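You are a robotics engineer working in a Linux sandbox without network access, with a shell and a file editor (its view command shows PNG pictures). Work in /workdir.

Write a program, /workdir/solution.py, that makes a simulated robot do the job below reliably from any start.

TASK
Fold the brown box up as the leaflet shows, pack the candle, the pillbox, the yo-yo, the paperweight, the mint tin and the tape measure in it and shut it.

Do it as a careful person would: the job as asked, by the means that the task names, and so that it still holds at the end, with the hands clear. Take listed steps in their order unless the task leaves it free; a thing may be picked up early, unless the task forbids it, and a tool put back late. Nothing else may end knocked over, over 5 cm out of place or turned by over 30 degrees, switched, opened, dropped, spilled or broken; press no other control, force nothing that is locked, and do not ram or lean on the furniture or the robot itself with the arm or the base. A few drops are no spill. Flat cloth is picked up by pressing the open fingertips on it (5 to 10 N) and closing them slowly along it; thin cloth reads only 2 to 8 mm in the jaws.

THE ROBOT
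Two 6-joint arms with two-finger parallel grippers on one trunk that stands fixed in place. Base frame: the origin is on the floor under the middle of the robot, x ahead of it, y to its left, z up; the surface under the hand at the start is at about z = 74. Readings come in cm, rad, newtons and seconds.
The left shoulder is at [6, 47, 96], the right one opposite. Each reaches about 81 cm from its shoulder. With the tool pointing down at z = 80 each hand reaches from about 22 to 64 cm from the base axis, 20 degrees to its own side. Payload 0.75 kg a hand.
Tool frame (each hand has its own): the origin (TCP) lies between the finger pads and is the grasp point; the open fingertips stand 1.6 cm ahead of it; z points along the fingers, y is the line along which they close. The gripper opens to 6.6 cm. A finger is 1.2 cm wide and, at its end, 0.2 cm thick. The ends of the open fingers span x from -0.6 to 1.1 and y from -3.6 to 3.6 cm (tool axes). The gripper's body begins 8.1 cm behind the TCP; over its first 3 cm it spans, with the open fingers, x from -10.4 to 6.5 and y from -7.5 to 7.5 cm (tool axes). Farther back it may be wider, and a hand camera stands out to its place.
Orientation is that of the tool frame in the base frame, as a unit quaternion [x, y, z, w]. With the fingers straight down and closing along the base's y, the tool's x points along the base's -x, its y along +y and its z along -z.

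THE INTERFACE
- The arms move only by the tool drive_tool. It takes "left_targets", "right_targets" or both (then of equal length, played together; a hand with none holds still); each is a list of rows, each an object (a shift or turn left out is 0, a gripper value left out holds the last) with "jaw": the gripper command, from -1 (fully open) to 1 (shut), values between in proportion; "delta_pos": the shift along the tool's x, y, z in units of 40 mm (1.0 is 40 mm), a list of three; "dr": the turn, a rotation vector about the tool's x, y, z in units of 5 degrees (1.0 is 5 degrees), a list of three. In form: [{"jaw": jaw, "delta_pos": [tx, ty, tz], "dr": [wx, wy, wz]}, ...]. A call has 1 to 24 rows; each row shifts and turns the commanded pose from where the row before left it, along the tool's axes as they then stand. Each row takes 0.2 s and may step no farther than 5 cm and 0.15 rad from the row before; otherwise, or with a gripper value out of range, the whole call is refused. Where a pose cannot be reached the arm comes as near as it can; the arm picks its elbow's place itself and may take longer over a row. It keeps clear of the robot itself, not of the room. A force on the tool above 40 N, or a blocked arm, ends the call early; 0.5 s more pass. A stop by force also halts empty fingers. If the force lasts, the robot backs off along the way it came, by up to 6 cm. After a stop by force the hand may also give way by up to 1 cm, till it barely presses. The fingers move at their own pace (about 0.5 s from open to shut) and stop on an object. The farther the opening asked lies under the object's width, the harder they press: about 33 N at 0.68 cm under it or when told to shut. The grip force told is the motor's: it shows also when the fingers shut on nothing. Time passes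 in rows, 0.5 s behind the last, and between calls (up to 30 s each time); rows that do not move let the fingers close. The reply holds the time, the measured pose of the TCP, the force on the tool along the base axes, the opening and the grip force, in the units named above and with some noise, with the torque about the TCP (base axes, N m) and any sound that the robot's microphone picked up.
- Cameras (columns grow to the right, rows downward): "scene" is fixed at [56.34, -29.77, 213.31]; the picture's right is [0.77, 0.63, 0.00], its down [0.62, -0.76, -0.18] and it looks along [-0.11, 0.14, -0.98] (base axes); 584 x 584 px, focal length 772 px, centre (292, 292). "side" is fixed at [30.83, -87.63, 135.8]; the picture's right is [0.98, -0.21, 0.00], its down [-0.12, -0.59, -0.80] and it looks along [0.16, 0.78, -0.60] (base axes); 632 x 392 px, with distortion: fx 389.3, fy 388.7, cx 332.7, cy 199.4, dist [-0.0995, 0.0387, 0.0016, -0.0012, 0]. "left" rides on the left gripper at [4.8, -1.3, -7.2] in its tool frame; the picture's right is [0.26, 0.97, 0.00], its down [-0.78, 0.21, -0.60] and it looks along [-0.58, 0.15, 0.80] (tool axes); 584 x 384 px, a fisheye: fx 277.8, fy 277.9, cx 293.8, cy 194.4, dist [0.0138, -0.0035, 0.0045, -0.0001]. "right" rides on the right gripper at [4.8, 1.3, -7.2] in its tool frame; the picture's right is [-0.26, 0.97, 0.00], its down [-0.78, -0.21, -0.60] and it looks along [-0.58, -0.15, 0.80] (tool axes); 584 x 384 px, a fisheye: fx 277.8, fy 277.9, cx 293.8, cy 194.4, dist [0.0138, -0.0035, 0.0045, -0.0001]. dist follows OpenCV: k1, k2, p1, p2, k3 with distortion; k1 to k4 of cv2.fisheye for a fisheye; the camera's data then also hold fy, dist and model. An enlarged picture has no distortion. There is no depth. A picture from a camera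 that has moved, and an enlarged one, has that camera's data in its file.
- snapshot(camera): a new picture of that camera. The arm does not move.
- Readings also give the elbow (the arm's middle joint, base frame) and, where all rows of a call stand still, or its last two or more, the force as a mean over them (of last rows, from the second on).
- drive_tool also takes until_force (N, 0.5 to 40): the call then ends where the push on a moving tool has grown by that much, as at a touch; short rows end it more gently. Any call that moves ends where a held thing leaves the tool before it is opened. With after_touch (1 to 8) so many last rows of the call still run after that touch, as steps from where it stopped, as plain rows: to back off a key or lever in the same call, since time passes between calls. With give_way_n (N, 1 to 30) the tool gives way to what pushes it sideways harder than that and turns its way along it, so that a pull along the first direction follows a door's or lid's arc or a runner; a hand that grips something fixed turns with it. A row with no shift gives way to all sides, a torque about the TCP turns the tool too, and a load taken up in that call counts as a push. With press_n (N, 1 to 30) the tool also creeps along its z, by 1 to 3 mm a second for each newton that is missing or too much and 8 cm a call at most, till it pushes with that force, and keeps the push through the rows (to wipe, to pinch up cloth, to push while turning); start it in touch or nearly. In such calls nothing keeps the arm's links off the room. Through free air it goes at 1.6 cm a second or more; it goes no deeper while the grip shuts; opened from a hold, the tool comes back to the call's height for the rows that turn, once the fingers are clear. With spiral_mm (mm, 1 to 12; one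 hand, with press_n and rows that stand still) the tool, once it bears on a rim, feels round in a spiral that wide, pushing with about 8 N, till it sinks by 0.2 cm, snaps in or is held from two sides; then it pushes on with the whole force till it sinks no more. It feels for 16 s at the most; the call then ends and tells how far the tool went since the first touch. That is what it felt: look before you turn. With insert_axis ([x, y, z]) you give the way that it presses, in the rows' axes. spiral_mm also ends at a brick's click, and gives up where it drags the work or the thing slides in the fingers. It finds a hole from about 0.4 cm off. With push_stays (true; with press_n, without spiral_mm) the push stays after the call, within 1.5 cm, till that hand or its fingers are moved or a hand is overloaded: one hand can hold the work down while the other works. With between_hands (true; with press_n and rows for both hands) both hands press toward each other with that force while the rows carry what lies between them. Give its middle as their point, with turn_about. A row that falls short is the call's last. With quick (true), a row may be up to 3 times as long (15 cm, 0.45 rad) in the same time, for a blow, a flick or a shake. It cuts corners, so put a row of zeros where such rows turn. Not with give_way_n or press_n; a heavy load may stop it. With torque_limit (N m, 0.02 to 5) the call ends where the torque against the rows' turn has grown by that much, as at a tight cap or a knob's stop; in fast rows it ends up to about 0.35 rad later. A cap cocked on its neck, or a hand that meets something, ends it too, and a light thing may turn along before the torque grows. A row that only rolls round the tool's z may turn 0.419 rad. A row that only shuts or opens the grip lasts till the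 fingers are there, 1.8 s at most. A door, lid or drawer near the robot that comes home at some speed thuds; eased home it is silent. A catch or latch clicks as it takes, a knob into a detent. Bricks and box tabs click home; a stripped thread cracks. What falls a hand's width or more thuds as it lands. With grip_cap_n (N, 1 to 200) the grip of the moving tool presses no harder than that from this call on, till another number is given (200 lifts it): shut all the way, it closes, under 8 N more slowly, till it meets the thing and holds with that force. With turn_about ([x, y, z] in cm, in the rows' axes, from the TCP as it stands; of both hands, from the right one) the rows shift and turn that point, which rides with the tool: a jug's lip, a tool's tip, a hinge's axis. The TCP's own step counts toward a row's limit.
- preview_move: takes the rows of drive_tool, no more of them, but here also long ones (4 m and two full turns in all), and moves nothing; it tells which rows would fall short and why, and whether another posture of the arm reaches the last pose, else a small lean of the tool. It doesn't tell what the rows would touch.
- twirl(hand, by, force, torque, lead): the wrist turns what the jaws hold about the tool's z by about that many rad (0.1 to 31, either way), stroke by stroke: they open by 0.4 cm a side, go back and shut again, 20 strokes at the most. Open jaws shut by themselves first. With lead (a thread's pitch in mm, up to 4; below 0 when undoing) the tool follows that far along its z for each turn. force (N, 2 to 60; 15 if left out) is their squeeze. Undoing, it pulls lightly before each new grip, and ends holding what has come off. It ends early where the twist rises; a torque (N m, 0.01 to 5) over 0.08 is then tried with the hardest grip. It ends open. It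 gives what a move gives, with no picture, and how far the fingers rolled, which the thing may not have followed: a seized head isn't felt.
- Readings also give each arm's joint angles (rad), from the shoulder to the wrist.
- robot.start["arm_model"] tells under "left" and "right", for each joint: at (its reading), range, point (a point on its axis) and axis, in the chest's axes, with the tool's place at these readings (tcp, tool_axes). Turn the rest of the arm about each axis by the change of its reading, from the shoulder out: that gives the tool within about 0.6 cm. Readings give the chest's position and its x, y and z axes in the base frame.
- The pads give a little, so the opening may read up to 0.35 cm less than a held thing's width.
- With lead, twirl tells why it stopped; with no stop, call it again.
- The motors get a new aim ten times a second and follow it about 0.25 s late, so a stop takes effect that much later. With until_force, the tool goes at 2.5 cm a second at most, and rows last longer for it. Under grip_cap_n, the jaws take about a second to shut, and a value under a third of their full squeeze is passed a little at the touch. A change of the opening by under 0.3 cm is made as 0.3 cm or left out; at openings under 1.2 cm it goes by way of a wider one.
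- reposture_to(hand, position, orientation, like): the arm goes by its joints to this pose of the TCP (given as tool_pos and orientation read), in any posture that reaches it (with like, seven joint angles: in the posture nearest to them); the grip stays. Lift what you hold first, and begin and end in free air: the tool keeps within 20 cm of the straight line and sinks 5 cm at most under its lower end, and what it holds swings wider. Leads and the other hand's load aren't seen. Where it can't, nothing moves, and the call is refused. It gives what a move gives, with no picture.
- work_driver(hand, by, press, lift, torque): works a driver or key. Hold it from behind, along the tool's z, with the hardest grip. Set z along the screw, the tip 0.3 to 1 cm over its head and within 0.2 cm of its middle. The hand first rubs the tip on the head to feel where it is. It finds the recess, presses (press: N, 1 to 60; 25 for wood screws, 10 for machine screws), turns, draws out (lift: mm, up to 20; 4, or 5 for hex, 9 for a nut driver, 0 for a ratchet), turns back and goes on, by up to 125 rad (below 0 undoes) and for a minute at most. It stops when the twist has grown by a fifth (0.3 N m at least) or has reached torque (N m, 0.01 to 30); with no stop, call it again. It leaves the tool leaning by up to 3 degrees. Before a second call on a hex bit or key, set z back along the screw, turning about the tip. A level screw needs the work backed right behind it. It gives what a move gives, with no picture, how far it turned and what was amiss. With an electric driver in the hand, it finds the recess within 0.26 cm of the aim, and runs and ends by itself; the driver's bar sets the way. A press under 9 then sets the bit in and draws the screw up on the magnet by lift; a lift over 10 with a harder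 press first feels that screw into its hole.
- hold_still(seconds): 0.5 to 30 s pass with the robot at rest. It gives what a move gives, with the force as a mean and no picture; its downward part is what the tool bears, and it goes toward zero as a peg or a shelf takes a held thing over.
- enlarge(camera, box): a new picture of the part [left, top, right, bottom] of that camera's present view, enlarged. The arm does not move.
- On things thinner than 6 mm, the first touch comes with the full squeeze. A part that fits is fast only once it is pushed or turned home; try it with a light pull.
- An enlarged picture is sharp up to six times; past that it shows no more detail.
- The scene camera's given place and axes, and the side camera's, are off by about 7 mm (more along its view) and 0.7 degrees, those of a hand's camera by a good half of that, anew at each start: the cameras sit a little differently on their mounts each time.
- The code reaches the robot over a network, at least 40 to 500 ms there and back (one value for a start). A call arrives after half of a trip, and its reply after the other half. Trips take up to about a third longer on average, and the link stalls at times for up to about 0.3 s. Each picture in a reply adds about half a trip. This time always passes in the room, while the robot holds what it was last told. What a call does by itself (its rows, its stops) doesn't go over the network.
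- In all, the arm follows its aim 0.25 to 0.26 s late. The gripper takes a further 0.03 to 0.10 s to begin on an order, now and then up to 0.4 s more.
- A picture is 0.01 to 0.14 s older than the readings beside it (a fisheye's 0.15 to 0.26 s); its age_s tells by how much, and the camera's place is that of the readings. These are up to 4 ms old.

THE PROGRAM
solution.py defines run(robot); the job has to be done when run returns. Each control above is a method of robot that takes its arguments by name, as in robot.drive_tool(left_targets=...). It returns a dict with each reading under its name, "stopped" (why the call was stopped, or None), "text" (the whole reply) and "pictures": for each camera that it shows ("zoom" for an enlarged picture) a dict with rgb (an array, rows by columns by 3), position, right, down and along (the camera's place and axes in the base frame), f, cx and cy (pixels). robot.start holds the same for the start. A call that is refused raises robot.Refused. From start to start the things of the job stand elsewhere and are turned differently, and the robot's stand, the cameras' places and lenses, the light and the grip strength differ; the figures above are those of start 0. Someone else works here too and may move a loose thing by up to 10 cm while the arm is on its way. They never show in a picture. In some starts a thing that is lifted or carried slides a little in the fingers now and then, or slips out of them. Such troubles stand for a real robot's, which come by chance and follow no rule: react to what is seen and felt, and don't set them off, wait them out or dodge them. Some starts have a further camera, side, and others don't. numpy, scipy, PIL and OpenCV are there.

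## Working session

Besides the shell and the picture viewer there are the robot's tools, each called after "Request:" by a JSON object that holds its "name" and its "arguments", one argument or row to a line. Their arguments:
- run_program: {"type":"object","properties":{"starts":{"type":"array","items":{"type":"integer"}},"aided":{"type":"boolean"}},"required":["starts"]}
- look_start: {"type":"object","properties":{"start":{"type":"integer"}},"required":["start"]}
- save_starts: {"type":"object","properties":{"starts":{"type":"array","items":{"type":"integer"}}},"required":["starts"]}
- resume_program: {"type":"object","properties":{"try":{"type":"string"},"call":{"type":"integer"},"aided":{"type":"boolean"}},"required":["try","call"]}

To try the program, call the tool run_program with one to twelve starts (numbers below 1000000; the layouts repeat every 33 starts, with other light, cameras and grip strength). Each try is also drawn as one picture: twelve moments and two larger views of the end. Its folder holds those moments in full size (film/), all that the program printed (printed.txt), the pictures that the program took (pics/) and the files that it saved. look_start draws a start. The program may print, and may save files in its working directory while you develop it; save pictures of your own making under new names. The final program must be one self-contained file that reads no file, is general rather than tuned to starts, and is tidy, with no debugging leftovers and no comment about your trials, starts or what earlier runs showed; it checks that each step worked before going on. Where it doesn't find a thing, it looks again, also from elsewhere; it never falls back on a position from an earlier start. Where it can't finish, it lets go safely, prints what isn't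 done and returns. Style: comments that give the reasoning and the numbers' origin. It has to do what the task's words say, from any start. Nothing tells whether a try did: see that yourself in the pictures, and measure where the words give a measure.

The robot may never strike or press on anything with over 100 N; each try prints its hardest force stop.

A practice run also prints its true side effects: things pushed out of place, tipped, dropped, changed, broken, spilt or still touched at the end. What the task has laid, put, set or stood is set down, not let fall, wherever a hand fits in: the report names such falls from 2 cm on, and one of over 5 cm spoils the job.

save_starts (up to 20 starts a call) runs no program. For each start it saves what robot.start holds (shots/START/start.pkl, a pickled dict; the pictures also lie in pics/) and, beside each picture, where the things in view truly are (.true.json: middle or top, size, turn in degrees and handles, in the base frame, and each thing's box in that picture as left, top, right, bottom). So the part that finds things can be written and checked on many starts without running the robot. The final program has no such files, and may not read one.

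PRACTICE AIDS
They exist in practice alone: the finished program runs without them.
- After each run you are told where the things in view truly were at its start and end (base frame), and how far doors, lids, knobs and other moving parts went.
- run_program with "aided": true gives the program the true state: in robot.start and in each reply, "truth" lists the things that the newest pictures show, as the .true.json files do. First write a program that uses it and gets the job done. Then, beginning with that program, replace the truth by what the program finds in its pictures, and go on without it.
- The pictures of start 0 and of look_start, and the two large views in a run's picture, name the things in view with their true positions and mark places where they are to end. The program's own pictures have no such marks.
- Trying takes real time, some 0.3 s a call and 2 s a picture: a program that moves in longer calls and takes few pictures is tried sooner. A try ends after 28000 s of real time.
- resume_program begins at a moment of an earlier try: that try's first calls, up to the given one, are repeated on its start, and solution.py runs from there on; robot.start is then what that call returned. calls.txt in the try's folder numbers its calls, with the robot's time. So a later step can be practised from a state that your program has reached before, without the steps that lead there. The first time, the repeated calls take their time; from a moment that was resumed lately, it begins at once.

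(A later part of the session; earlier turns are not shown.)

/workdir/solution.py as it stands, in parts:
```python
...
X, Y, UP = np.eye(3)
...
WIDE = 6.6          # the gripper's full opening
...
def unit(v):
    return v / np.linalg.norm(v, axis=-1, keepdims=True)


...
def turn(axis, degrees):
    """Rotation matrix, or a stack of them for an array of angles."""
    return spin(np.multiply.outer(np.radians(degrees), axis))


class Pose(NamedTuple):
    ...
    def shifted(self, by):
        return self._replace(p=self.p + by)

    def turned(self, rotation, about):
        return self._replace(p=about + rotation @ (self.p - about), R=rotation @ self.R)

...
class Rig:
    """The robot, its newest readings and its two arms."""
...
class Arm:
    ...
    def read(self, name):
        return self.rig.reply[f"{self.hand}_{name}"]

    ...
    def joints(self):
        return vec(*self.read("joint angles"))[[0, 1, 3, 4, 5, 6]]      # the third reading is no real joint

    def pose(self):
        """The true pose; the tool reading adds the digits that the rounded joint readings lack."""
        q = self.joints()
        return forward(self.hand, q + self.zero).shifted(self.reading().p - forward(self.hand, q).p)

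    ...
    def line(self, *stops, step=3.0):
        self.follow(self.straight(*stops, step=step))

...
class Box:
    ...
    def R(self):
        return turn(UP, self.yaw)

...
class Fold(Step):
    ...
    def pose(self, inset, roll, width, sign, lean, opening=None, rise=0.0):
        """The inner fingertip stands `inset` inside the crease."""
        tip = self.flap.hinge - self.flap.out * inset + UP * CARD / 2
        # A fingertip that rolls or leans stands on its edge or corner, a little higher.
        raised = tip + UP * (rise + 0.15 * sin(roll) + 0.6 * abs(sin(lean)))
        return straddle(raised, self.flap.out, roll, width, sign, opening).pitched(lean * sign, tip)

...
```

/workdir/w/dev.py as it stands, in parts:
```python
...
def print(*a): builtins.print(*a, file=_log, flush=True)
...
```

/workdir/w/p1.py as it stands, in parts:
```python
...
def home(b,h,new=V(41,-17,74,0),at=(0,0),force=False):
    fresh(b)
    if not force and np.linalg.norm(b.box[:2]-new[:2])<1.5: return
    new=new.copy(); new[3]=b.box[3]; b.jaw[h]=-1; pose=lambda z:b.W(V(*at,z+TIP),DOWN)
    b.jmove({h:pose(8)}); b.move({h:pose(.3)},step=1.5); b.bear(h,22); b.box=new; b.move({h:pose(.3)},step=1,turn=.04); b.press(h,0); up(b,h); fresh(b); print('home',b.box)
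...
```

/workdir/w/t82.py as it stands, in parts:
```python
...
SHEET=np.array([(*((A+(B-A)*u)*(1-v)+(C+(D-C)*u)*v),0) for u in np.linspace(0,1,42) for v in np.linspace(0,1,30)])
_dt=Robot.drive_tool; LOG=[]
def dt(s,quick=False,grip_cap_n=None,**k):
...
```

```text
truly, at the start (base frame, cm): brown box middle [45.9, -13.0, 74.1], turned 148.0 degrees; candle middle [33.9, 21.8, 76.2], turned -88.0 degrees; brown box inside top [45.8, -13.1, 74.3], turned 148.0 degrees; pillbox middle [34.3, 12.9, 75.8], turned -88.0 degrees; yo-yo middle [42.9, 22.2, 76.2], turned -88.0 degrees; paperweight middle [43.3, 13.2, 75.9], turned -88.0 degrees; mint tin middle [51.9, 22.6, 75.7], turned -88.0 degrees; tape measure middle [52.1, 13.6, 75.7], turned -88.0 degrees; brown box right side middle [35.3, -6.4, 74.1], turned to 0.0 degrees (shut 90.0, open 0.0); brown box right back ear middle [29.7, -15.7, 74.1], turned to 0.0 degrees (shut 90.0, open 0.0); brown box right front ear middle [41.2, 3.1, 74.1], turned to -0.0 degrees (shut 90.0, open 0.0); brown box back wall middle [40.2, -22.3, 74.1], turned to -0.0 degrees (shut 90.0, open 0.0); brown box front wall middle [51.7, -3.7, 74.1], turned to -0.0 degrees (shut 90.0, open 0.0); brown box wall top middle [53.0, -1.5, 74.1], turned to -0.0 degrees (shut 90.0, open 0.0); brown box right lid wing middle [24.8, -25.4, 74.1], turned to 0.0 degrees (shut 90.0, open 0.0); brown box inner wall middle [54.3, 0.7, 74.1], turned to 0.0 degrees (shut 90.0, open 0.0)
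truly, at the end (base frame, cm): brown box middle [26.2, -59.5, 93.0], turned 125.0 degrees; candle middle [33.9, 21.8, 76.2], turned -88.0 degrees; brown box inside top [26.4, -59.4, 93.0], turned 125.0 degrees; pillbox middle [34.3, 12.9, 75.8], turned -88.0 degrees; yo-yo middle [42.9, 22.2, 76.2], turned -88.0 degrees; paperweight middle [43.3, 13.2, 75.9], turned -88.0 degrees; mint tin middle [51.9, 22.6, 75.7], turned -88.0 degrees; tape measure middle [52.1, 13.6, 75.7], turned -88.0 degrees; brown box left back ear middle [32.2, -52.5, 103.8], turned to 0.3 degrees (shut 90.0, open 0.0); brown box back wall middle [25.9, -52.5, 95.6], turned to -129.2 degrees (shut 90.0, open 0.0); brown box left side middle [30.2, -62.7, 100.7], turned to 120.9 degrees (shut 90.0, open 0.0); brown box right back ear middle [26.9, -45.5, 84.9], turned to 0.1 degrees (shut 90.0, open 0.0); brown box right side middle [24.8, -55.7, 81.7], turned to 38.8 degrees (shut 90.0, open 0.0); brown box front wall middle [24.2, -69.8, 89.8], turned to 0.1 degrees (shut 90.0, open 0.0); brown box left front ear middle [28.1, -73.2, 97.5], turned to -0.6 degrees (shut 90.0, open 0.0); brown box lid middle [17.4, -58.5, 95.6], turned to -5.6 degrees (shut 90.0, open 0.0)
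truly, parts that move: brown box right side turns from 90 (shut) to 0 (open) degrees: 0 at the start, 0 to 82.8 on the way, 38.8 at the end; brown box right back ear turns from 90 (shut) to 0 (open) degrees: 0 at the start, 0 to 0.1 on the way, 0.1 at the end; brown box right front ear turns from 90 (shut) to 0 (open) degrees: -0 at the start, -0 to 0.6 on the way, 0.6 at the end; brown box back wall turns from 90 (shut) to 0 (open) degrees: -0 at the start, -129.6 to -0 on the way, -129.2 at the end; brown box front wall turns from 90 (shut) to 0 (open) degrees: -0 at the start, -0 to 0.3 on the way, 0.1 at the end; brown box wall top turns from 90 (shut) to 0 (open) degrees: -0 at the start, -0 to 0.1 on the way, 0.1 at the end; brown box right lid wing turns from 90 (shut) to 0 (open) degrees: 0 at the start, -1.4 to 0 on the way, -1.4 at the end; brown box inner wall turns from 90 (shut) to 0 (open) degrees: 0 at the start, 0 to 0.1 on the way, 0 at the end
Giving up: the box is not to be seen. Not done: folding the near side, turning the near front ear in, turning the near back ear in, turning the far back ear in, turning the far front ear in, folding the wall top, raising the front wall, rolling the inner wall into its slots, folding the far wing, folding the near wing, folding the tuck, squaring the back ears, raising the back wall, packing the candle, the pillbox, the yo-yo, the paperweight, the mint tin, the tape measure, shutting the lid.

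start 242: the program ran to its end; ended at 2242 s after 1129 calls; force stops 0; side effects: none; picture: runs/133_start242/film.png
truly, at the start (base frame, cm): brown box middle [42.8, -26.4, 74.1], turned 151.0 degrees; candle middle [35.1, 15.2, 76.2], turned -88.0 degrees; brown box inside top [42.7, -26.6, 74.3], turned 151.0 degrees; pillbox middle [35.4, 6.2, 75.8], turned -88.0 degrees; yo-yo middle [44.0, 15.5, 76.2], turned -88.0 degrees; paperweight middle [44.4, 6.5, 75.9], turned -88.0 degrees; mint tin middle [53.0, 15.8, 75.7], turned -88.0 degrees; tape measure middle [53.1, 6.8, 75.7], turned -88.0 degrees; blue kit board middle [44.2, 11.0, 74.4], turned -88.0 degrees; brown box right front ear middle [37.3, -10.6, 74.1], turned to -0.0 degrees (shut 90.0, open 0.0); brown box right side middle [31.9, -20.4, 74.1], turned to 0.0 degrees (shut 90.0, open 0.0); brown box front wall middle [48.0, -16.8, 74.1], turned to -0.0 degrees (shut 90.0, open 0.0); brown box right back ear middle [26.7, -29.9, 74.1], turned to 0.0 degrees (shut 90.0, open 0.0); brown box wall top middle [49.3, -14.6, 74.1], turned to -0.0 degrees (shut 90.0, open 0.0); brown box inner wall middle [50.5, -12.4, 74.1], turned to 0.0 degrees (shut 90.0, open 0.0); brown box back wall middle [37.5, -36.0, 74.1], turned to -0.0 degrees (shut 90.0, open 0.0)
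truly, at the end (base frame, cm): brown box middle [35.8, -12.7, 74.1], turned -179.0 degrees; candle middle [29.6, -16.2, 75.6], turned -98.0 degrees; brown box inside top [35.8, -12.9, 74.3], turned -179.0 degrees; pillbox middle [29.1, -10.1, 75.2], turned -100.0 degrees; yo-yo middle [35.3, -16.9, 75.6], turned 123.0 degrees; paperweight middle [34.3, -10.3, 75.3], turned -119.0 degrees; mint tin middle [41.5, -16.0, 75.1], turned -90.0 degrees; tape measure middle [40.7, -9.9, 75.2], turned -101.0 degrees; brown box back wall middle [35.9, -21.5, 76.4], turned to 87.5 degrees (shut 90.0, open 0.0); brown box right back ear middle [28.3, -21.1, 76.3], turned to 89.6 degrees (shut 90.0, open 0.0); brown box left back ear middle [43.5, -21.0, 76.4], turned to 89.6 degrees (shut 90.0, open 0.0); brown box lid middle [35.8, -13.4, 78.4], turned to 94.4 degrees (shut 90.0, open 0.0); brown box right lid wing middle [26.2, -13.3, 76.6], turned to 95.1 degrees (shut 90.0, open 0.0); brown box right side middle [25.7, -12.8, 76.4], turned to 91.0 degrees (shut 90.0, open 0.0); blue kit board middle [44.2, 11.1, 74.4], turned -88.0 degrees; brown box left lid wing middle [45.3, -13.1, 76.6], turned to 96.3 degrees (shut 90.0, open 0.0)
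truly, parts that move: brown box right front ear turns from 90 (shut) to 0 (open) degrees: -0 at the start, -19.9 to 132.2 on the way, 89.6 at the end; brown box right side turns from 90 (shut) to 0 (open) degrees: 0 at the start, 0 to 145.6 on the way, 91 at the end; brown box front wall turns from 90 (shut) to 0 (open) degrees: -0 at the start, -0.2 to 91.9 on the way, 89.3 at the end; brown box right back ear turns from 90 (shut) to 0 (open) degrees: 0 at the start, -20.1 to 172 on the way, 89.6 at the end; brown box wall top turns from 90 (shut) to 0 (open) degrees: -0 at the start, -0 to 97.9 on the way, 90.1 at the end; brown box inner wall turns from 90 (shut) to 0 (open) degrees: 0 at the start, -0.6 to 103.1 on the way, 89 at the end; brown box back wall turns from 90 (shut) to 0 (open) degrees: -0 at the start, -0.4 to 90.8 on the way, 87.5 at the end; brown box lid flap turns from 90 (shut) to 0 (open) degrees: 0 at the start, 0 to 127.9 on the way, 85.3 at the end

start 244: the program ran to its end; ended at 2407 s after 1134 calls; force stops 1, the hardest at 40 N; side effects: none; picture: runs/133_start244/film.png
truly, at the start (base frame, cm): brown box middle [31.6, -13.0, 74.1], turned 179.0 degrees; candle middle [31.6, 25.2, 76.2], turned -98.0 degrees; brown box inside top [31.6, -13.1, 74.3], turned 179.0 degrees; pillbox middle [30.4, 16.2, 75.8], turned -98.0 degrees; yo-yo middle [40.5, 24.0, 76.2], turned -98.0 degrees; paperweight middle [39.3, 15.1, 75.9], turned -98.0 degrees; mint tin middle [49.4, 22.8, 75.7], turned -98.0 degrees; tape measure middle [48.0, 13.9, 75.7], turned -98.0 degrees; towel basket middle [58.5, 49.0, 77.5], turned -90.0 degrees; dishtowel middle [61.2, 47.7, 76.5], its own corners [[61.5, 60.6, 74.5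], [54.3, 46.8, 74.7], [67.2, 36.2, 74.5], [67.5, 49.0, 76.1]], 22% lying open; brown box wall top middle [31.9, 0.6, 74.1], turned to -0.0 degrees (shut 90.0, open 0.0); brown box front wall middle [31.9, -2.0, 74.1], turned to -0.0 degrees (shut 90.0, open 0.0); brown box inner wall middle [32.0, 3.1, 74.1], turned to 0.0 degrees (shut 90.0, open 0.0); brown box right front ear middle [19.5, -1.5, 74.1], turned to -0.0 degrees (shut 90.0, open 0.0); blue kit board middle [39.9, 19.5, 74.4], turned -98.0 degrees; brown box right side middle [19.2, -12.7, 74.1], turned to -0.0 degrees (shut 90.0, open 0.0)
truly, at the end (base frame, cm): brown box middle [37.1, -10.5, 74.1], turned -178.0 degrees; candle middle [31.2, -14.0, 75.6], turned -95.0 degrees; brown box inside top [37.1, -10.6, 74.3], turned -178.0 degrees; pillbox middle [30.3, -7.5, 75.2], turned -96.0 degrees; yo-yo middle [37.1, -14.3, 75.6], turned -94.0 degrees; paperweight middle [36.0, -7.5, 75.3], turned -56.0 degrees; mint tin middle [43.0, -13.4, 75.1], turned -89.0 degrees; tape measure middle [42.7, -7.0, 75.2], turned -95.0 degrees; brown box back wall middle [37.5, -19.2, 76.4], turned to 87.9 degrees (shut 90.0, open 0.0); brown box right back ear middle [29.8, -19.1, 76.4], turned to 90.0 degrees (shut 90.0, open 0.0); blue kit board middle [39.9, 19.5, 74.4], turned -98.0 degrees; brown box left back ear middle [45.1, -18.5, 76.4], turned to 90.0 degrees (shut 90.0, open 0.0); brown box lid middle [37.1, -11.1, 78.3], turned to 94.4 degrees (shut 90.0, open 0.0); brown box right lid wing middle [27.6, -11.3, 76.6], turned to 96.6 degrees (shut 90.0, open 0.0); brown box right side middle [27.0, -10.9, 76.4], turned to 89.6 degrees (shut 90.0, open 0.0); brown box left lid wing middle [46.7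, -10.5, 76.6], turned to 95.7 degrees (shut 90.0, open 0.0)
truly, parts that move: brown box wall top turns from 90 (shut) to 0 (open) degrees: -0 at the start, -0 to 98.6 on the way, 92.6 at the end; brown box front wall turns from 90 (shut) to 0 (open) degrees: -0 at the start, -0.2 to 92.1 on the way, 89.4 at the end; brown box inner wall turns from 90 (shut) to 0 (open) degrees: 0 at the start, -0.7 to 109.3 on the way, 86.5 at the end; brown box right front ear turns from 90 (shut) to 0 (open) degrees: -0 at the start, -14.2 to 130.7 on the way, 89.6 at the end; brown box right side turns from 90 (shut) to 0 (open) degrees: -0 at the start, -0 to 141.2 on the way, 89.6 at the end; brown box left back ear turns from 90 (shut) to 0 (open) degrees: 0 at the start, -11.1 to 172 on the way, 90 at the end; brown box left lid wing turns from 90 (shut) to 0 (open) degrees: 0 at the start, 0 to 172 on the way, 95.7 at the end; brown box back wall turns from 90 (shut) to 0 (open) degrees: -0 at the start, -1 to 90.7 on the way, 87.9 at the end
Stopped (the force on the tool passed its limit at 40 N); looking again.
Stopped (the yo-yo is not where it was); looking again.

start 245: the program ran to its end; ended at 1958 s after 1146 calls; force stops 1, the hardest at 40 N; side effects: none; picture: runs/133_start245/film.png
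truly, at the start (base frame, cm): brown box middle [46.0, -7.6, 74.1], turned 178.0 degrees; candle middle [35.5, 29.0, 76.2], turned -90.0 degrees; brown box inside top [46.0, -7.8, 74.3], turned 178.0 degrees; pillbox middle [35.5, 20.0, 75.8], turned -90.0 degrees; yo-yo middle [44.5, 29.0, 76.2], turned -90.0 degrees; paperweight middle [44.5, 20.0, 75.9], turned -90.0 degrees; mint tin middle [53.5, 29.0, 75.7], turned -90.0 degrees; tape measure middle [53.2, 20.0, 75.7], turned -90.0 degrees; brown box right front ear middle [34.1, 4.0, 74.1], turned to -0.0 degrees (shut 90.0, open 0.0); brown box right side middle [33.6, -7.1, 74.1], turned to 0.0 degrees (shut 90.0, open 0.0); brown box right back ear middle [33.2, -18.0, 74.1], turned to 0.0 degrees (shut 90.0, open 0.0); brown box front wall middle [46.4, 3.3, 74.1], turned to -0.0 degrees (shut 90.0, open 0.0); brown box wall top middle [46.5, 5.9, 74.1], turned to -0.0 degrees (shut 90.0, open 0.0); brown box inner wall middle [46.6, 8.4, 74.1], turned to 0.0 degrees (shut 90.0, open 0.0); blue kit board middle [44.5, 24.5, 74.4], turned -90.0 degrees; brown box back wall middle [45.6, -18.5, 74.1], turned to -0.0 degrees (shut 90.0, open 0.0)
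truly, at the end (base frame, cm): brown box middle [36.6, -11.4, 74.1], turned -176.0 degrees; candle middle [30.1, -15.3, 75.6], turned -13.0 degrees; brown box inside top [36.6, -11.6, 74.3], turned -176.0 degrees; pillbox middle [30.3, -8.7, 75.2], turned -85.0 degrees; yo-yo middle [36.2, -15.5, 75.6], turned -86.0 degrees; paperweight middle [35.4, -8.8, 75.3], turned -117.0 degrees; mint tin middle [42.4, -14.5, 75.1], turned -86.0 degrees; tape measure middle [41.6, -8.3, 75.2], turned -86.0 degrees; brown box right back ear middle [29.7, -20.3, 76.4], turned to 89.4 degrees (shut 90.0, open 0.0); brown box back wall middle [37.3, -20.1, 76.4], turned to 87.4 degrees (shut 90.0, open 0.0); brown box left back ear middle [44.8, -19.2, 76.4], turned to 89.4 degrees (shut 90.0, open 0.0); blue kit board middle [44.5, 24.5, 74.4], turned -90.0 degrees; brown box lid middle [36.7, -12.1, 78.4], turned to 94.7 degrees (shut 90.0, open 0.0); brown box right lid wing middle [27.1, -12.6, 76.6], turned to 95.1 degrees (shut 90.0, open 0.0); brown box right side middle [26.5, -12.2, 76.4], turned to 90.3 degrees (shut 90.0, open 0.0); brown box left lid wing middle [46.1, -11.2, 76.6], turned to 96.7 degrees (shut 90.0, open 0.0)
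truly, parts that move: brown box right front ear turns from 90 (shut) to 0 (open) degrees: -0 at the start, -33.7 to 125.6 on the way, 89.6 at the end; brown box right side turns from 90 (shut) to 0 (open) degrees: 0 at the start, 0 to 147.6 on the way, 90.3 at the end; brown box right back ear turns from 90 (shut) to 0 (open) degrees: 0 at the start, -33.6 to 172 on the way, 89.4 at the end; brown box front wall turns from 90 (shut) to 0 (open) degrees: -0 at the start, -0.1 to 91.2 on the way, 89.4 at the end; brown box wall top turns from 90 (shut) to 0 (open) degrees: -0 at the start, -0 to 98.3 on the way, 93.6 at the end; brown box inner wall turns from 90 (shut) to 0 (open) degrees: 0 at the start, 0 to 108.5 on the way, 85.5 at the end; brown box back wall turns from 90 (shut) to 0 (open) degrees: -0 at the start, -1 to 90.7 on the way, 87.4 at the end; brown box lid flap turns from 90 (shut) to 0 (open) degrees: 0 at the start, 0 to 134.9 on the way, 85 at the end
Stopped (the force on the tool passed its limit at 40 N); looking again.
Stopped (the candle is not where it was); looking again.

start 246: the program ran to its end; ended at 2219 s after 1159 calls; force stops 0; side effects: none; picture: runs/133_start246/film.png
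truly, at the start (base frame, cm): brown box middle [47.0, -21.6, 74.1], turned -176.0 degrees; candle middle [45.8, 27.4, 76.2], turned -176.0 degrees; brown box inside top [47.0, -21.8, 74.3], turned -176.0 degrees; pillbox middle [36.9, 26.7, 75.8], turned -176.0 degrees; yo-yo middle [46.5, 18.4, 76.2], turned -176.0 degrees; paperweight middle [37.5, 17.7, 75.9], turned -176.0 degrees; mint tin middle [47.2, 9.4, 75.7], turned -176.0 degrees; tape measure middle [38.2, 9.0, 75.7], turned -176.0 degrees; blue kit board middle [42.0, 18.0, 74.4], turned -176.0 degrees; brown box right front ear middle [33.9, -11.3, 74.1], turned to -0.0 degrees (shut 90.0, open 0.0); brown box right side middle [34.6, -22.5, 74.1], turned to 0.0 degrees (shut 90.0, open 0.0); brown box inner wall middle [45.9, -5.6, 74.1], turned to 0.0 degrees (shut 90.0, open 0.0); brown box wall top middle [46.1, -8.1, 74.1], turned to -0.0 degrees (shut 90.0, open 0.0); brown box front wall middle [46.3, -10.7, 74.1], turned to -0.0 degrees (shut 90.0, open 0.0); brown box right back ear middle [35.4, -33.3, 74.1], turned to 0.0 degrees (shut 90.0, open 0.0); brown box left front ear middle [58.6, -9.6, 74.1], turned to -0.0 degrees (shut 90.0, open 0.0)
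truly, at the end (base frame, cm): brown box middle [40.6, -9.3, 74.1], turned -177.0 degrees; candle middle [34.1, -12.4, 75.6], turned 158.0 degrees; brown box inside top [40.6, -9.5, 74.3], turned -177.0 degrees; pillbox middle [33.9, -6.6, 75.2], turned -66.0 degrees; yo-yo middle [40.3, -13.1, 75.6], turned 142.0 degrees; paperweight middle [39.3, -6.4, 75.3], turned 123.0 degrees; mint tin middle [46.9, -12.7, 75.1], turned 92.0 degrees; tape measure middle [46.3, -6.3, 75.2], turned 143.0 degrees; brown box right back ear middle [33.5, -18.1, 76.4], turned to 89.5 degrees (shut 90.0, open 0.0); brown box back wall middle [41.1, -18.1, 76.4], turned to 87.4 degrees (shut 90.0, open 0.0); blue kit board middle [42.0, 18.0, 74.4], turned -176.0 degrees; brown box left back ear middle [48.7, -17.2, 76.4], turned to 89.4 degrees (shut 90.0, open 0.0); brown box right lid wing middle [31.1, -10.3, 76.6], turned to 94.9 degrees (shut 90.0, open 0.0); brown box lid middle [40.6, -10.0, 78.3], turned to 94.8 degrees (shut 90.0, open 0.0); brown box right side middle [30.4, -9.9, 76.4], turned to 89.6 degrees (shut 90.0, open 0.0); brown box right front ear middle [32.8, -1.4, 76.4], turned to 89.6 degrees (shut 90.0, open 0.0)
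truly, parts that move: brown box right front ear turns from 90 (shut) to 0 (open) degrees: -0 at the start, -32.6 to 125.1 on the way, 89.6 at the end; brown box right side turns from 90 (shut) to 0 (open) degrees: 0 at the start, 0 to 147.8 on the way, 89.6 at the end; brown box inner wall turns from 90 (shut) to 0 (open) degrees: 0 at the start, -0.8 to 109.9 on the way, 97.9 at the end; brown box wall top turns from 90 (shut) to 0 (open) degrees: -0 at the start, -0 to 98.5 on the way, 81 at the end; brown box front wall turns from 90 (shut) to 0 (open) degrees: -0 at the start, -0.1 to 90.7 on the way, 89.4 at the end; brown box right back ear turns from 90 (shut) to 0 (open) degrees: 0 at the start, -32.6 to 172 on the way, 89.5 at the end; brown box left front ear turns from 90 (shut) to 0 (open) degrees: -0 at the start, -25.6 to 123.6 on the way, 89.6 at the end; brown box right lid wing turns from 90 (shut) to 0 (open) degrees: 0 at the start, 0 to 171.4 on the way, 94.9 at the end
Stopped (the pillbox is not where it was); looking again.

start 300: the program ran to its end; ended at 2172 s after 1244 calls; force stops 3, the hardest at 41 N; side effects: none; picture: runs/133_start300/film.png
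truly, at the start (base frame, cm): brown box middle [27.2, -34.8, 74.1], turned 127.0 degrees; candle middle [52.2, 1.9, 76.2], turned 140.0 degrees; brown box inside top [27.1, -34.9, 74.3], turned 127.0 degrees; pillbox middle [45.3, 7.7, 75.8], turned 140.0 degrees; yo-yo middle [46.4, -5.0, 76.2], turned 140.0 degrees; paperweight middle [39.5, 0.8, 75.9], turned 140.0 degrees; mint tin middle [40.6, -11.8, 75.7], turned 140.0 degrees; tape measure middle [33.8, -5.9, 75.7], turned 140.0 degrees; blue kit board middle [42.9, -2.1, 74.4], turned 140.0 degrees; brown box front wall middle [35.9, -28.2, 74.1], turned to -0.0 degrees (shut 90.0, open 0.0); brown box wall top middle [38.0, -26.7, 74.1], turned to -0.0 degrees (shut 90.0, open 0.0); brown box inner wall middle [40.0, -25.2, 74.1], turned to 0.0 degrees (shut 90.0, open 0.0); brown box right front ear middle [28.7, -18.2, 74.1], turned to -0.0 degrees (shut 90.0, open 0.0); brown box left front ear middle [43.6, -38.0, 74.1], turned to -0.0 degrees (shut 90.0, open 0.0); brown box right side middle [19.7, -24.9, 74.1], turned to 0.0 degrees (shut 90.0, open 0.0); brown box left side middle [34.6, -44.7, 74.1], turned to 0.0 degrees (shut 90.0, open 0.0)
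truly, at the end (base frame, cm): brown box middle [34.6, -29.7, 74.1], turned 172.0 degrees; candle middle [27.6, -31.9, 75.6], turned -109.0 degrees; brown box inside top [34.5, -29.8, 74.3], turned 172.0 degrees; pillbox middle [29.0, -26.1, 75.2], turned 86.0 degrees; yo-yo middle [33.8, -33.8, 75.6], turned 101.0 degrees; paperweight middle [34.0, -27.0, 75.3], turned 111.0 degrees; mint tin middle [40.0, -34.2, 75.1], turned 83.0 degrees; tape measure middle [40.6, -28.0, 75.2], turned 89.0 degrees; box leaflet middle [50.7, -58.4, 87.3], turned -145.0 degrees; brown box back wall middle [33.4, -38.3, 76.4], turned to 87.4 degrees (shut 90.0, open 0.0); brown box left back ear middle [41.0, -39.0, 76.4], turned to 89.4 degrees (shut 90.0, open 0.0); blue kit board middle [44.6, -1.9, 74.4], turned 142.0 degrees; brown box lid middle [34.5, -30.4, 78.3], turned to 94.8 degrees (shut 90.0, open 0.0); brown box left lid wing middle [43.9, -31.4, 76.6], turned to 96.7 degrees (shut 90.0, open 0.0); brown box left side middle [44.6, -31.0, 76.4], turned to 89.7 degrees (shut 90.0, open 0.0); brown box right lid wing middle [24.9, -28.8, 76.6], turned to 91.7 degrees (shut 90.0, open 0.0)
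truly, parts that move: brown box front wall turns from 90 (shut) to 0 (open) degrees: -0 at the start, -0.1 to 91.5 on the way, 89.4 at the end; brown box wall top turns from 90 (shut) to 0 (open) degrees: -0 at the start, -0 to 97.7 on the way, 94.3 at the end; brown box inner wall turns from 90 (shut) to 0 (open) degrees: 0 at the start, 0 to 103.5 on the way, 84.8 at the end; brown box right front ear turns from 90 (shut) to 0 (open) degrees: -0 at the start, -33.8 to 127.8 on the way, 89.6 at the end; brown box left front ear turns from 90 (shut) to 0 (open) degrees: -0 at the start, -28.1 to 127.3 on the way, 89.6 at the end; brown box right side turns from 90 (shut) to 0 (open) degrees: 0 at the start, 0 to 148 on the way, 91.2 at the end; brown box left side turns from 90 (shut) to 0 (open) degrees: 0 at the start, 0 to 146.9 on the way, 89.7 at the end; brown box left back ear turns from 90 (shut) to 0 (open) degrees: 0 at the start, -28.1 to 172 on the way, 89.4 at the end
Stopped (the force on the tool passed its limit at 41 N); looking again.
Stopped (the force on the tool passed its limit at 40 N); looking again.
Stopped (the force on the tool passed its limit at 41 N); looking again.
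```

```bash
cd /workdir; cat runs/133_start241/printed.txt | cut -c1-200; tail -75 runs/133_start241/calls.txt | tr '\n' ';' | sed 's/drive_tool/d/g'; ls runs/133_start241/pics | grep png | tail -30 | tr '\n' ' '
```

```text
Giving up: the box is not to be seen. Not done: folding the near side, turning the near front ear in, turning the near back ear in, turning the far back ear in, turning the far front ear in, folding t
195 304.0 s d;196 305.1 s d;197 306.2 s d;198 307.3 s d;199 308.6 s d;200 310.3 s d;201 312.4 s d;202 314.3 s d;203 316.2 s d;204 318.7 s d;205 320.8 s d;206 321.9 s d;207 324.6 s d;208 329.4 s d;209 332.5 s d;210 332.7 s enlarge;211 333.0 s snapshot;212 339.6 s d;213 342.3 s d;214 342.6 s enlarge;215 344.2 s d;216 345.1 s d;217 346.1 s d;218 346.9 s d;219 348.1 s d;220 349.2 s d;221 350.3 s d;222 351.4 s d;223 352.5 s d;224 353.6 s d;225 359.5 s d;226 361.4 s d;227 363.4 s d;228 364.5 s d;229 365.6 s d;230 366.9 s d;231 368.8 s d;232 369.8 s d;233 372.4 s d;234 377.1 s d;235 380.0 s d;236 380.2 s enlarge;237 380.5 s snapshot;238 387.0 s d;239 389.5 s d;240 389.7 s enlarge;241 391.3 s d;242 392.2 s d;243 393.1 s d;244 394.3 s d;245 395.4 s d;246 396.6 s d;247 397.9 s d;248 399.6 s d;249 401.4 s d;250 403.1 s d;251 404.8 s d;252 406.4 s d;253 409.0 s d;254 413.9 s d;255 416.9 s d;256 417.1 s enlarge;257 417.4 s snapshot;258 421.2 s d;259 421.4 s snapshot;260 421.8 s enlarge;261 422.1 s snapshot;262 428.1 s d;263 428.5 s snapshot;264 428.9 s enlarge;265 429.2 s snapshot;266 435.1 s d;267 435.3 s snapshot;268 435.8 s enlarge;269 436.1 s snapshot;142_zoom.png 146_zoom.png 147_right.png 151_zoom.png 174_zoom.png 175_right.png 179_zoom.png 199_zoom.png 200_right.png 204_zoom.png 218_zoom.png 219_right.png 223_zoom.png 245_zoom.png 246_right.png 249_zoom.png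 273_zoom.png 274_right.png 278_zoom.png 295_zoom.png 296_right.png 298_scene.png 299_zoom.png 300_right.png 302_scene.png 303_zoom.png 304_right.png 306_scene.png 307_zoom.png 308_right.png 
```

View /workdir/runs/133_start241/film.png

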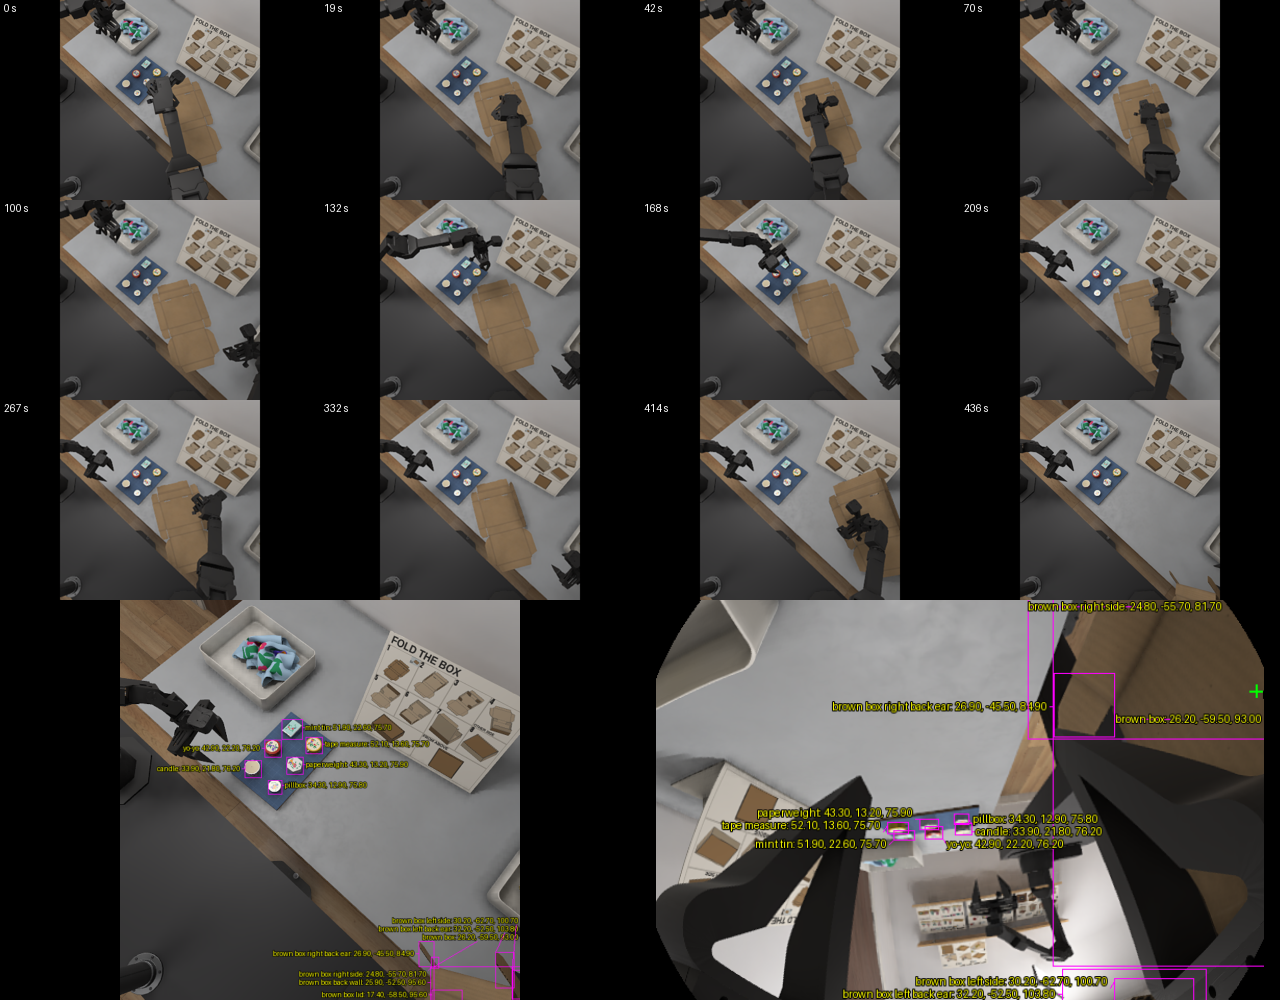

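```bash
cd /workdir; python3 - <<'E'
import cv2, numpy as np
fs=['245_zoom','273_zoom','274_right','278_zoom','295_zoom','296_right']
ims=[cv2.imread(f'runs/133_start241/pics/{f}.png') for f in fs]+[cv2.imread(f) for f in sorted(__import__('glob').glob('runs/133_start241/film/*'))[9:11]]
ims=[cv2.resize(i,None,fx=450/i.shape[0],fy=450/i.shape[0]) for i in ims]
ims[-2]=ims[-2][:,130:600]; ims[-1]=ims[-1][:,130:600]
rows=[np.hstack(ims[:4]),np.hstack(ims[4:])]; w=max(r.shape[1] for r in rows)
cv2.imwrite('w/o.png',np.vstack([np.pad(r,((0,0),(0,w-r.shape[1]),(0,0))) for r in rows]))
E
sed -n 60,191p s/c_box.py | head -90
```

```text
CELL, CORNER = 0.04, vec(-16, -35)      # grain and origin of the blank's raster


def blank_raster():
    """Which panel each point of the flat blank belongs to; -1 beside it."""
    raster = np.full((1400, 800), -1, np.int16)
    for k, panel in enumerate(PANELS.values()):
        corners = ((np.array(panel.outline) - CORNER) / CELL - 0.5) * 16
        cv2.fillPoly(raster, [np.round(corners).astype(np.int32)], k, shift=4)
    return raster


RASTER = blank_raster()


def panel_under(xy):
    cells = np.clip((xy - CORNER) / CELL, 0, [799, 1399]).astype(int)
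    return RASTER[cells[..., 1], cells[..., 0]]


def edge_samples(spacing=0.45):
    """Points along all cut edges and creases: panel, place, outward normal and the crease's hinge or 0."""
    samples = []
    for k, panel in enumerate(PANELS.values()):
        corners = np.array(panel.outline, float)
        for a, b in zip(corners, np.roll(corners, -1, 0)):
            length = np.linalg.norm(b - a)
            count, normal = int((length - 0.3) / spacing), vec(b[1] - a[1], a[0] - b[0]) / length
            for share in (np.arange(count) + 0.5) / max(count, 1):
                place = a + (b - a) * (0.15 + share * (length - 0.3)) / length
                beyond = panel_under(place + 0.08 * normal)
                if beyond < 0 or NAMES[beyond] == panel.parent or PANELS[NAMES[beyond]].parent == NAMES[k]:
                    samples.append((k, (*place, CARD / 2), (*normal, 0), max(k, beyond) * (beyond >= 0)))
    return [np.array(column) for column in zip(*samples)]


EDGE_PANEL, EDGE_PLACE, EDGE_NORMAL, EDGE_HINGE = edge_samples()
# The rolled front wall holds itself, its ears and the sides square.
ROLLED = {"front wall": 90, "wall top": 83, "inner wall": 97, "far side": 90, "near side": 90,
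          "far front ear": 90, "near front ear": 90}
# So do the walls hold all that hangs on the lid, once its tuck is in.
TUCKED = {"back wall": 88, "tuck": 88, "far wing": 90, "near wing": 90, "far back ear": 90, "near back ear": 90}
SHUT = {**TUCKED, "lid": 90}
SPRUNG = {"back wall": 47, "lid": 31, "tuck": 76}       # where they rest if the tuck does not hold


class Box:
    """Where the box stands and how far each crease is folded."""

    def __init__(self, origin, yaw, angles=None):
        self.origin, self.yaw = vec(*origin), float(yaw)
        self.angles = dict(angles or dict.fromkeys(HINGES, 0.0))

    def moved(self, origin, yaw):
        return Box(origin, yaw, self.angles)

    def put(self, pose):
        return self.moved(pose.p, np.degrees(np.arctan2(pose.R[1, 0], pose.R[0, 0])))

    def folded(self, angles):
        return Box(self.origin, self.yaw, {**self.angles, **angles})

    @property
    def R(self):
        return turn(UP, self.yaw)

    def point(self, local):
        return self.origin + local @ self.R.T

    def local(self, point):
        return (point - self.origin) @ self.R

    def world(self, pose):
        return Pose(self.point(pose.p), self.R @ pose.R, pose.opening)

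    def own(self, pose):
        return Pose(self.local(pose.p), self.R.T @ pose.R, pose.opening)

    def holds(self, point):
        return (abs(self.local(point)[:2]) < (HALF_WIDTH, HALF_DEPTH)).all()

    def frames(self):
        """For each panel the rotation and shift that take the flat blank's points to the base frame."""
        frames = {"floor": (self.R, self.origin)}
        for name in HINGES:
            panel = PANELS[name]
            R, t = frames[panel.parent]
            fold = turn(np.cross(panel.out, UP), self.angles[name])
            frames[name] = (R @ fold, t + R @ (panel.hinge - fold @ panel.hinge))
        return [np.array(column) for column in zip(*(frames[name] for name in NAMES))]
```

View /workdir/w/o.png

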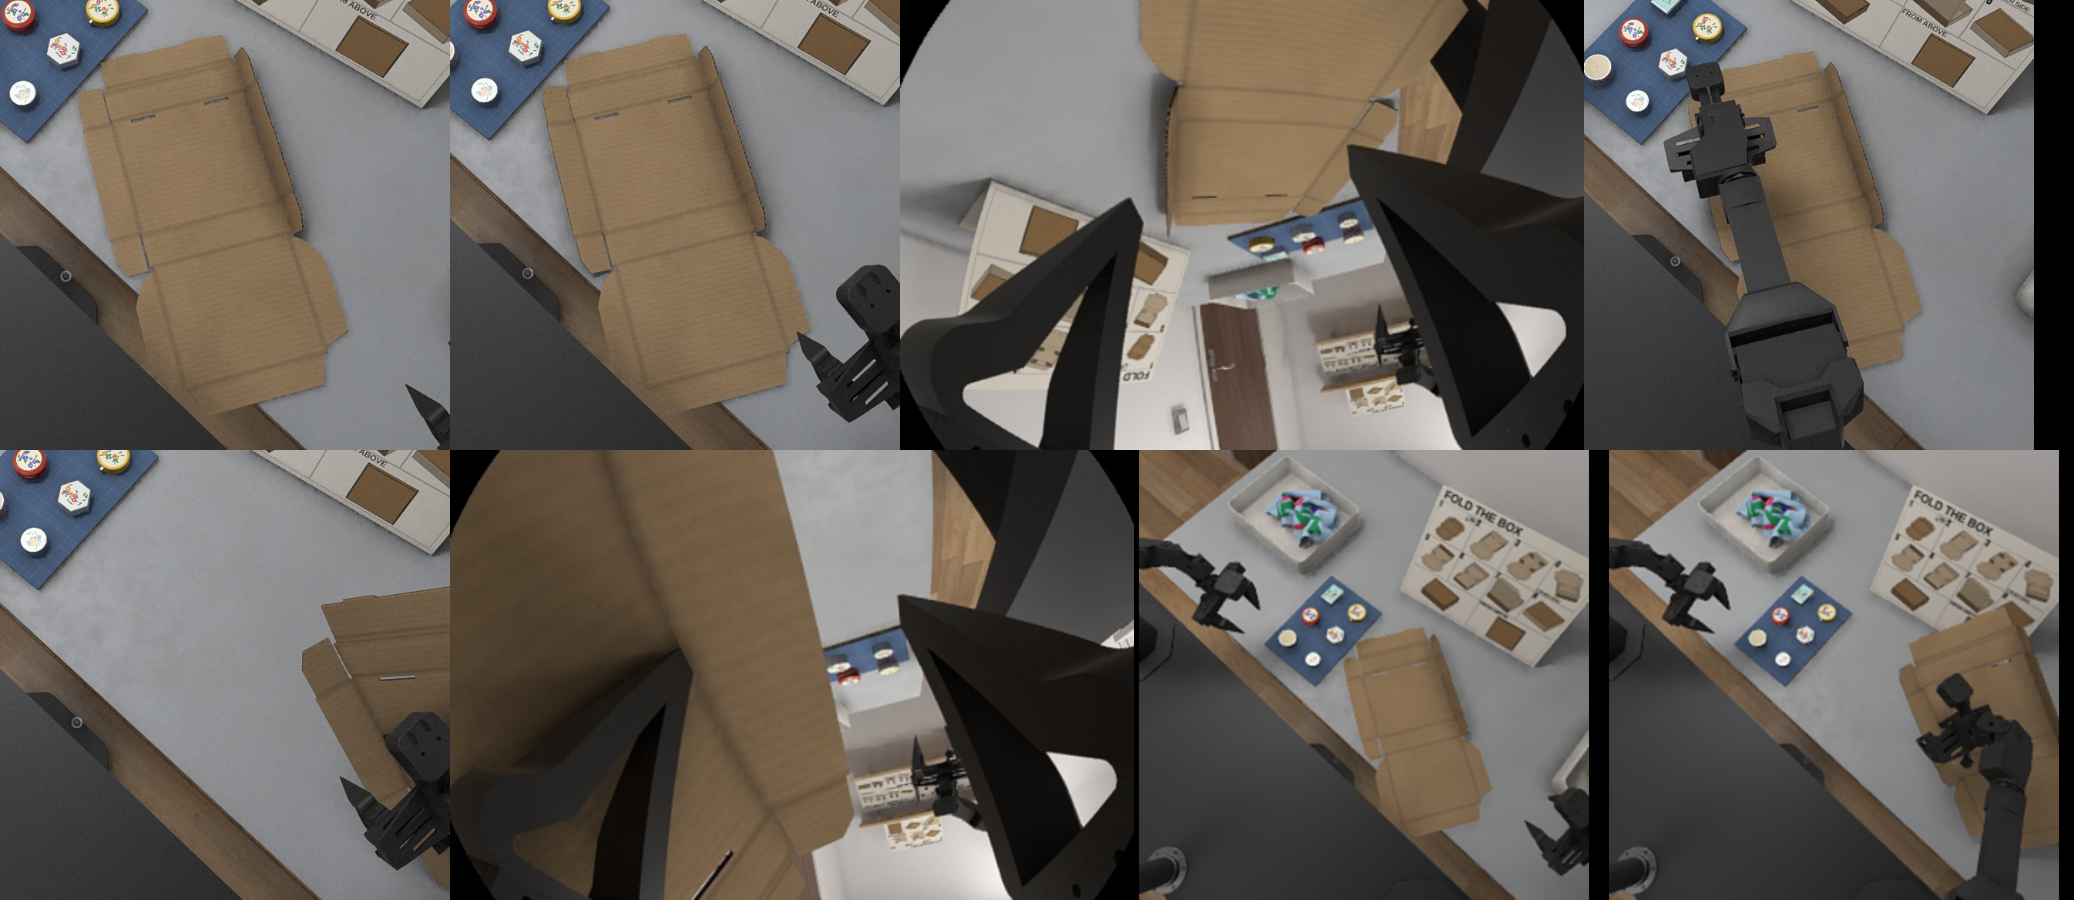

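```bash
cd /workdir; cat > w/x1.py <<'E'

np.set_printoptions(precision=2, suppress=True, linewidth=200)
def run(robot):
    rig = Rig(robot); arm = rig.right; arm.opening = WIDE
    def note(text, pic=False):
        r = robot.snapshot(camera='right'); T = {x['name']: x for x in r.get('truth', [])}
        r2 = robot.snapshot(camera='scene') if 'brown box' not in T else r; T.update({x['name']: x for x in r2.get('truth', [])})
        b = T.get('brown box', {}); p = arm.pose()
        print(text, 'tips', p.tips, 'roll', np.degrees(np.arcsin(p.R[2, 1])).round(), 'w', arm.read('width'), 'F', arm.read('ft_force'), 'box', b.get('centre'), b.get('yaw'), b.get('tilt'), 'ns', T.get('brown box right side', {}).get('now'))
        return b.get('centre', [0, 0, 99])[2] < 74.3 and not b.get('tilt')
    print(arm.pose().R, arm.joints()); note('start'); home = arm.goal
    def test(text):
        here = arm.goal; arm.line(here.shifted(3 * UP), step=1.5); free = note(text)
        if not free: arm.line(here, step=1.5)
        return free
    s = np.sign(home.R[0, 1]); inner = home.tips + s * home.R[:, 1] * WIDE / 2; inward = unit(s * home.R[:, 1] * (1, 1, 0)); axis = np.cross(UP, inward)
    print('inner', inner, inward)
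    if test('plain'): return
    for name, k in (('roll a', 15), ('roll b', -30)):
        arm.line(home.turned(turn(axis, k), inner), step=1); note(name + ' there')
        if test(name): return
        arm.line(home, step=1)
    arm.line(home.turned(turn(home.R[:, 1], 20), inner), home.turned(turn(home.R[:, 1], -20), inner), home, step=1)
    if test('pitch'): return
E
cat s/*.py w/x1.py > solution.py
```

```text
(no output)
```

Request:
{"name": "resume_program", "arguments": {
  "try": "133_start241",
  "call": 253,
  "aided": true
}}

```text
start 241: the program ran to its end; ended at 424 s after 14 calls; force stops 0; side effects: none; picture: runs/134_start241/film.png
truly, at the start (base frame, cm): brown box middle [45.9, -13.0, 74.1], turned 148.0 degrees; candle middle [33.9, 21.8, 76.2], turned -88.0 degrees; brown box inside top [45.8, -13.1, 74.3], turned 148.0 degrees; pillbox middle [34.3, 12.9, 75.8], turned -88.0 degrees; yo-yo middle [42.9, 22.2, 76.2], turned -88.0 degrees; paperweight middle [43.3, 13.2, 75.9], turned -88.0 degrees; mint tin middle [51.9, 22.6, 75.7], turned -88.0 degrees; tape measure middle [52.1, 13.6, 75.7], turned -88.0 degrees; brown box right side middle [35.3, -6.4, 74.1], turned to 0.0 degrees (shut 90.0, open 0.0); brown box right back ear middle [29.7, -15.7, 74.1], turned to 0.0 degrees (shut 90.0, open 0.0); brown box right front ear middle [41.2, 3.1, 74.1], turned to -0.0 degrees (shut 90.0, open 0.0); brown box back wall middle [40.2, -22.3, 74.1], turned to -0.0 degrees (shut 90.0, open 0.0); brown box front wall middle [51.7, -3.7, 74.1], turned to -0.0 degrees (shut 90.0, open 0.0); brown box wall top middle [53.0, -1.5, 74.1], turned to -0.0 degrees (shut 90.0, open 0.0); brown box right lid wing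 middle [24.8, -25.4, 74.1], turned to 0.0 degrees (shut 90.0, open 0.0); brown box inner wall middle [54.3, 0.7, 74.1], turned to 0.0 degrees (shut 90.0, open 0.0)
truly, at the end (base frame, cm): brown box middle [44.6, -11.9, 74.2], turned 144.0 degrees; candle middle [33.9, 21.8, 76.2], turned -88.0 degrees; brown box inside top [44.5, -12.0, 74.3], turned 144.0 degrees; pillbox middle [34.3, 12.9, 75.8], turned -88.0 degrees; yo-yo middle [42.9, 22.2, 76.2], turned -88.0 degrees; paperweight middle [43.3, 13.2, 75.9], turned -88.0 degrees; mint tin middle [51.9, 22.6, 75.7], turned -88.0 degrees; tape measure middle [52.1, 13.6, 75.7], turned -88.0 degrees; brown box right side middle [34.9, -5.0, 75.6], turned to 38.4 degrees (shut 90.0, open 0.0); brown box right back ear middle [28.5, -13.8, 75.6], turned to 0.1 degrees (shut 90.0, open 0.0); brown box right front ear middle [41.4, 4.1, 75.6], turned to 0.4 degrees (shut 90.0, open 0.0); brown box back wall middle [38.2, -20.8, 74.2], turned to -0.5 degrees (shut 90.0, open 0.0); brown box front wall middle [50.9, -3.0, 74.2], turned to 0.1 degrees (shut 90.0, open 0.0); brown box wall top middle [52.4, -0.9, 74.2], turned to 0.4 degrees (shut 90.0, open 0.0); brown box right lid wing middle [22.7, -22.8, 74.2], turned to 1.3 degrees (shut 90.0, open 0.0); brown box inner wall middle [53.9, 1.1, 74.2], turned to 0.3 degrees (shut 90.0, open 0.0)
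truly, parts that move: brown box right side turns from 90 (shut) to 0 (open) degrees: 0 at the start, 0 to 82.8 on the way, 38.4 at the end; brown box right back ear turns from 90 (shut) to 0 (open) degrees: 0 at the start, 0 to 0.1 on the way, 0.1 at the end; brown box right front ear turns from 90 (shut) to 0 (open) degrees: -0 at the start, -0 to 0.6 on the way, 0.4 at the end; brown box back wall turns from 90 (shut) to 0 (open) degrees: -0 at the start, -1.4 to -0 on the way, -0.5 at the end; brown box front wall turns from 90 (shut) to 0 (open) degrees: -0 at the start, -0 to 0.3 on the way, 0.1 at the end; brown box wall top turns from 90 (shut) to 0 (open) degrees: -0 at the start, -0 to 0.4 on the way, 0.4 at the end; brown box right lid wing turns from 90 (shut) to 0 (open) degrees: 0 at the start, 0 to 1.3 on the way, 1.3 at the end; brown box inner wall turns from 90 (shut) to 0 (open) degrees: 0 at the start, 0 to 0.3 on the way, 0.3 at the end
[[-0.48 -0.86 -0.19]
 [-0.88  0.46  0.12]
 [-0.01  0.23 -0.97]] [ 0.9   0.74  1.34  0.26  1.1  -0.29]
start tips [33.3  -4.49 78.3 ] roll 13.0 w 6.57 F [12.3, 14.8, -6.8] box [43.1, -11.0, 82.8] 144.0 32 ns 39.1
inner [36.12 -6.02 77.55] [ 0.88 -0.48 -0.  ]
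plain tips [33.26 -4.6  80.85] roll 13.0 w 6.57 F [0.0, -0.1, -8.4] box [43.0, -11.0, 85.6] 144.0 34 ns 39.1
roll a there tips [33.71 -4.61 78.83] roll 27.0 w 6.57 F [-12.5, -11.7, 2.0] box [44.1, -11.3, 81.0] 144.0 22 ns 39.1
roll a tips [33.55 -4.62 81.73] roll 28.0 w 6.57 F [-0.3, 0.7, -8.5] box [44.0, -11.3, 83.8] 144.0 22 ns 39.1
roll b there tips [33.33 -4.45 76.41] roll -17.0 w 6.57 F [-6.5, -13.2, 3.1] box [44.6, -11.9, 74.2] 144.0 0 ns 38.4
roll b tips [33.38 -4.56 79.23] roll -17.0 w 6.57 F [0.2, 0.3, -7.7] box [44.6, -11.9, 74.2] 144.0 0 ns 38.4
```

```bash
cd /workdir; cp w/final_v1.py solution.py; ls -t runs | head -2
```

```text
134_start241
133_start244
```

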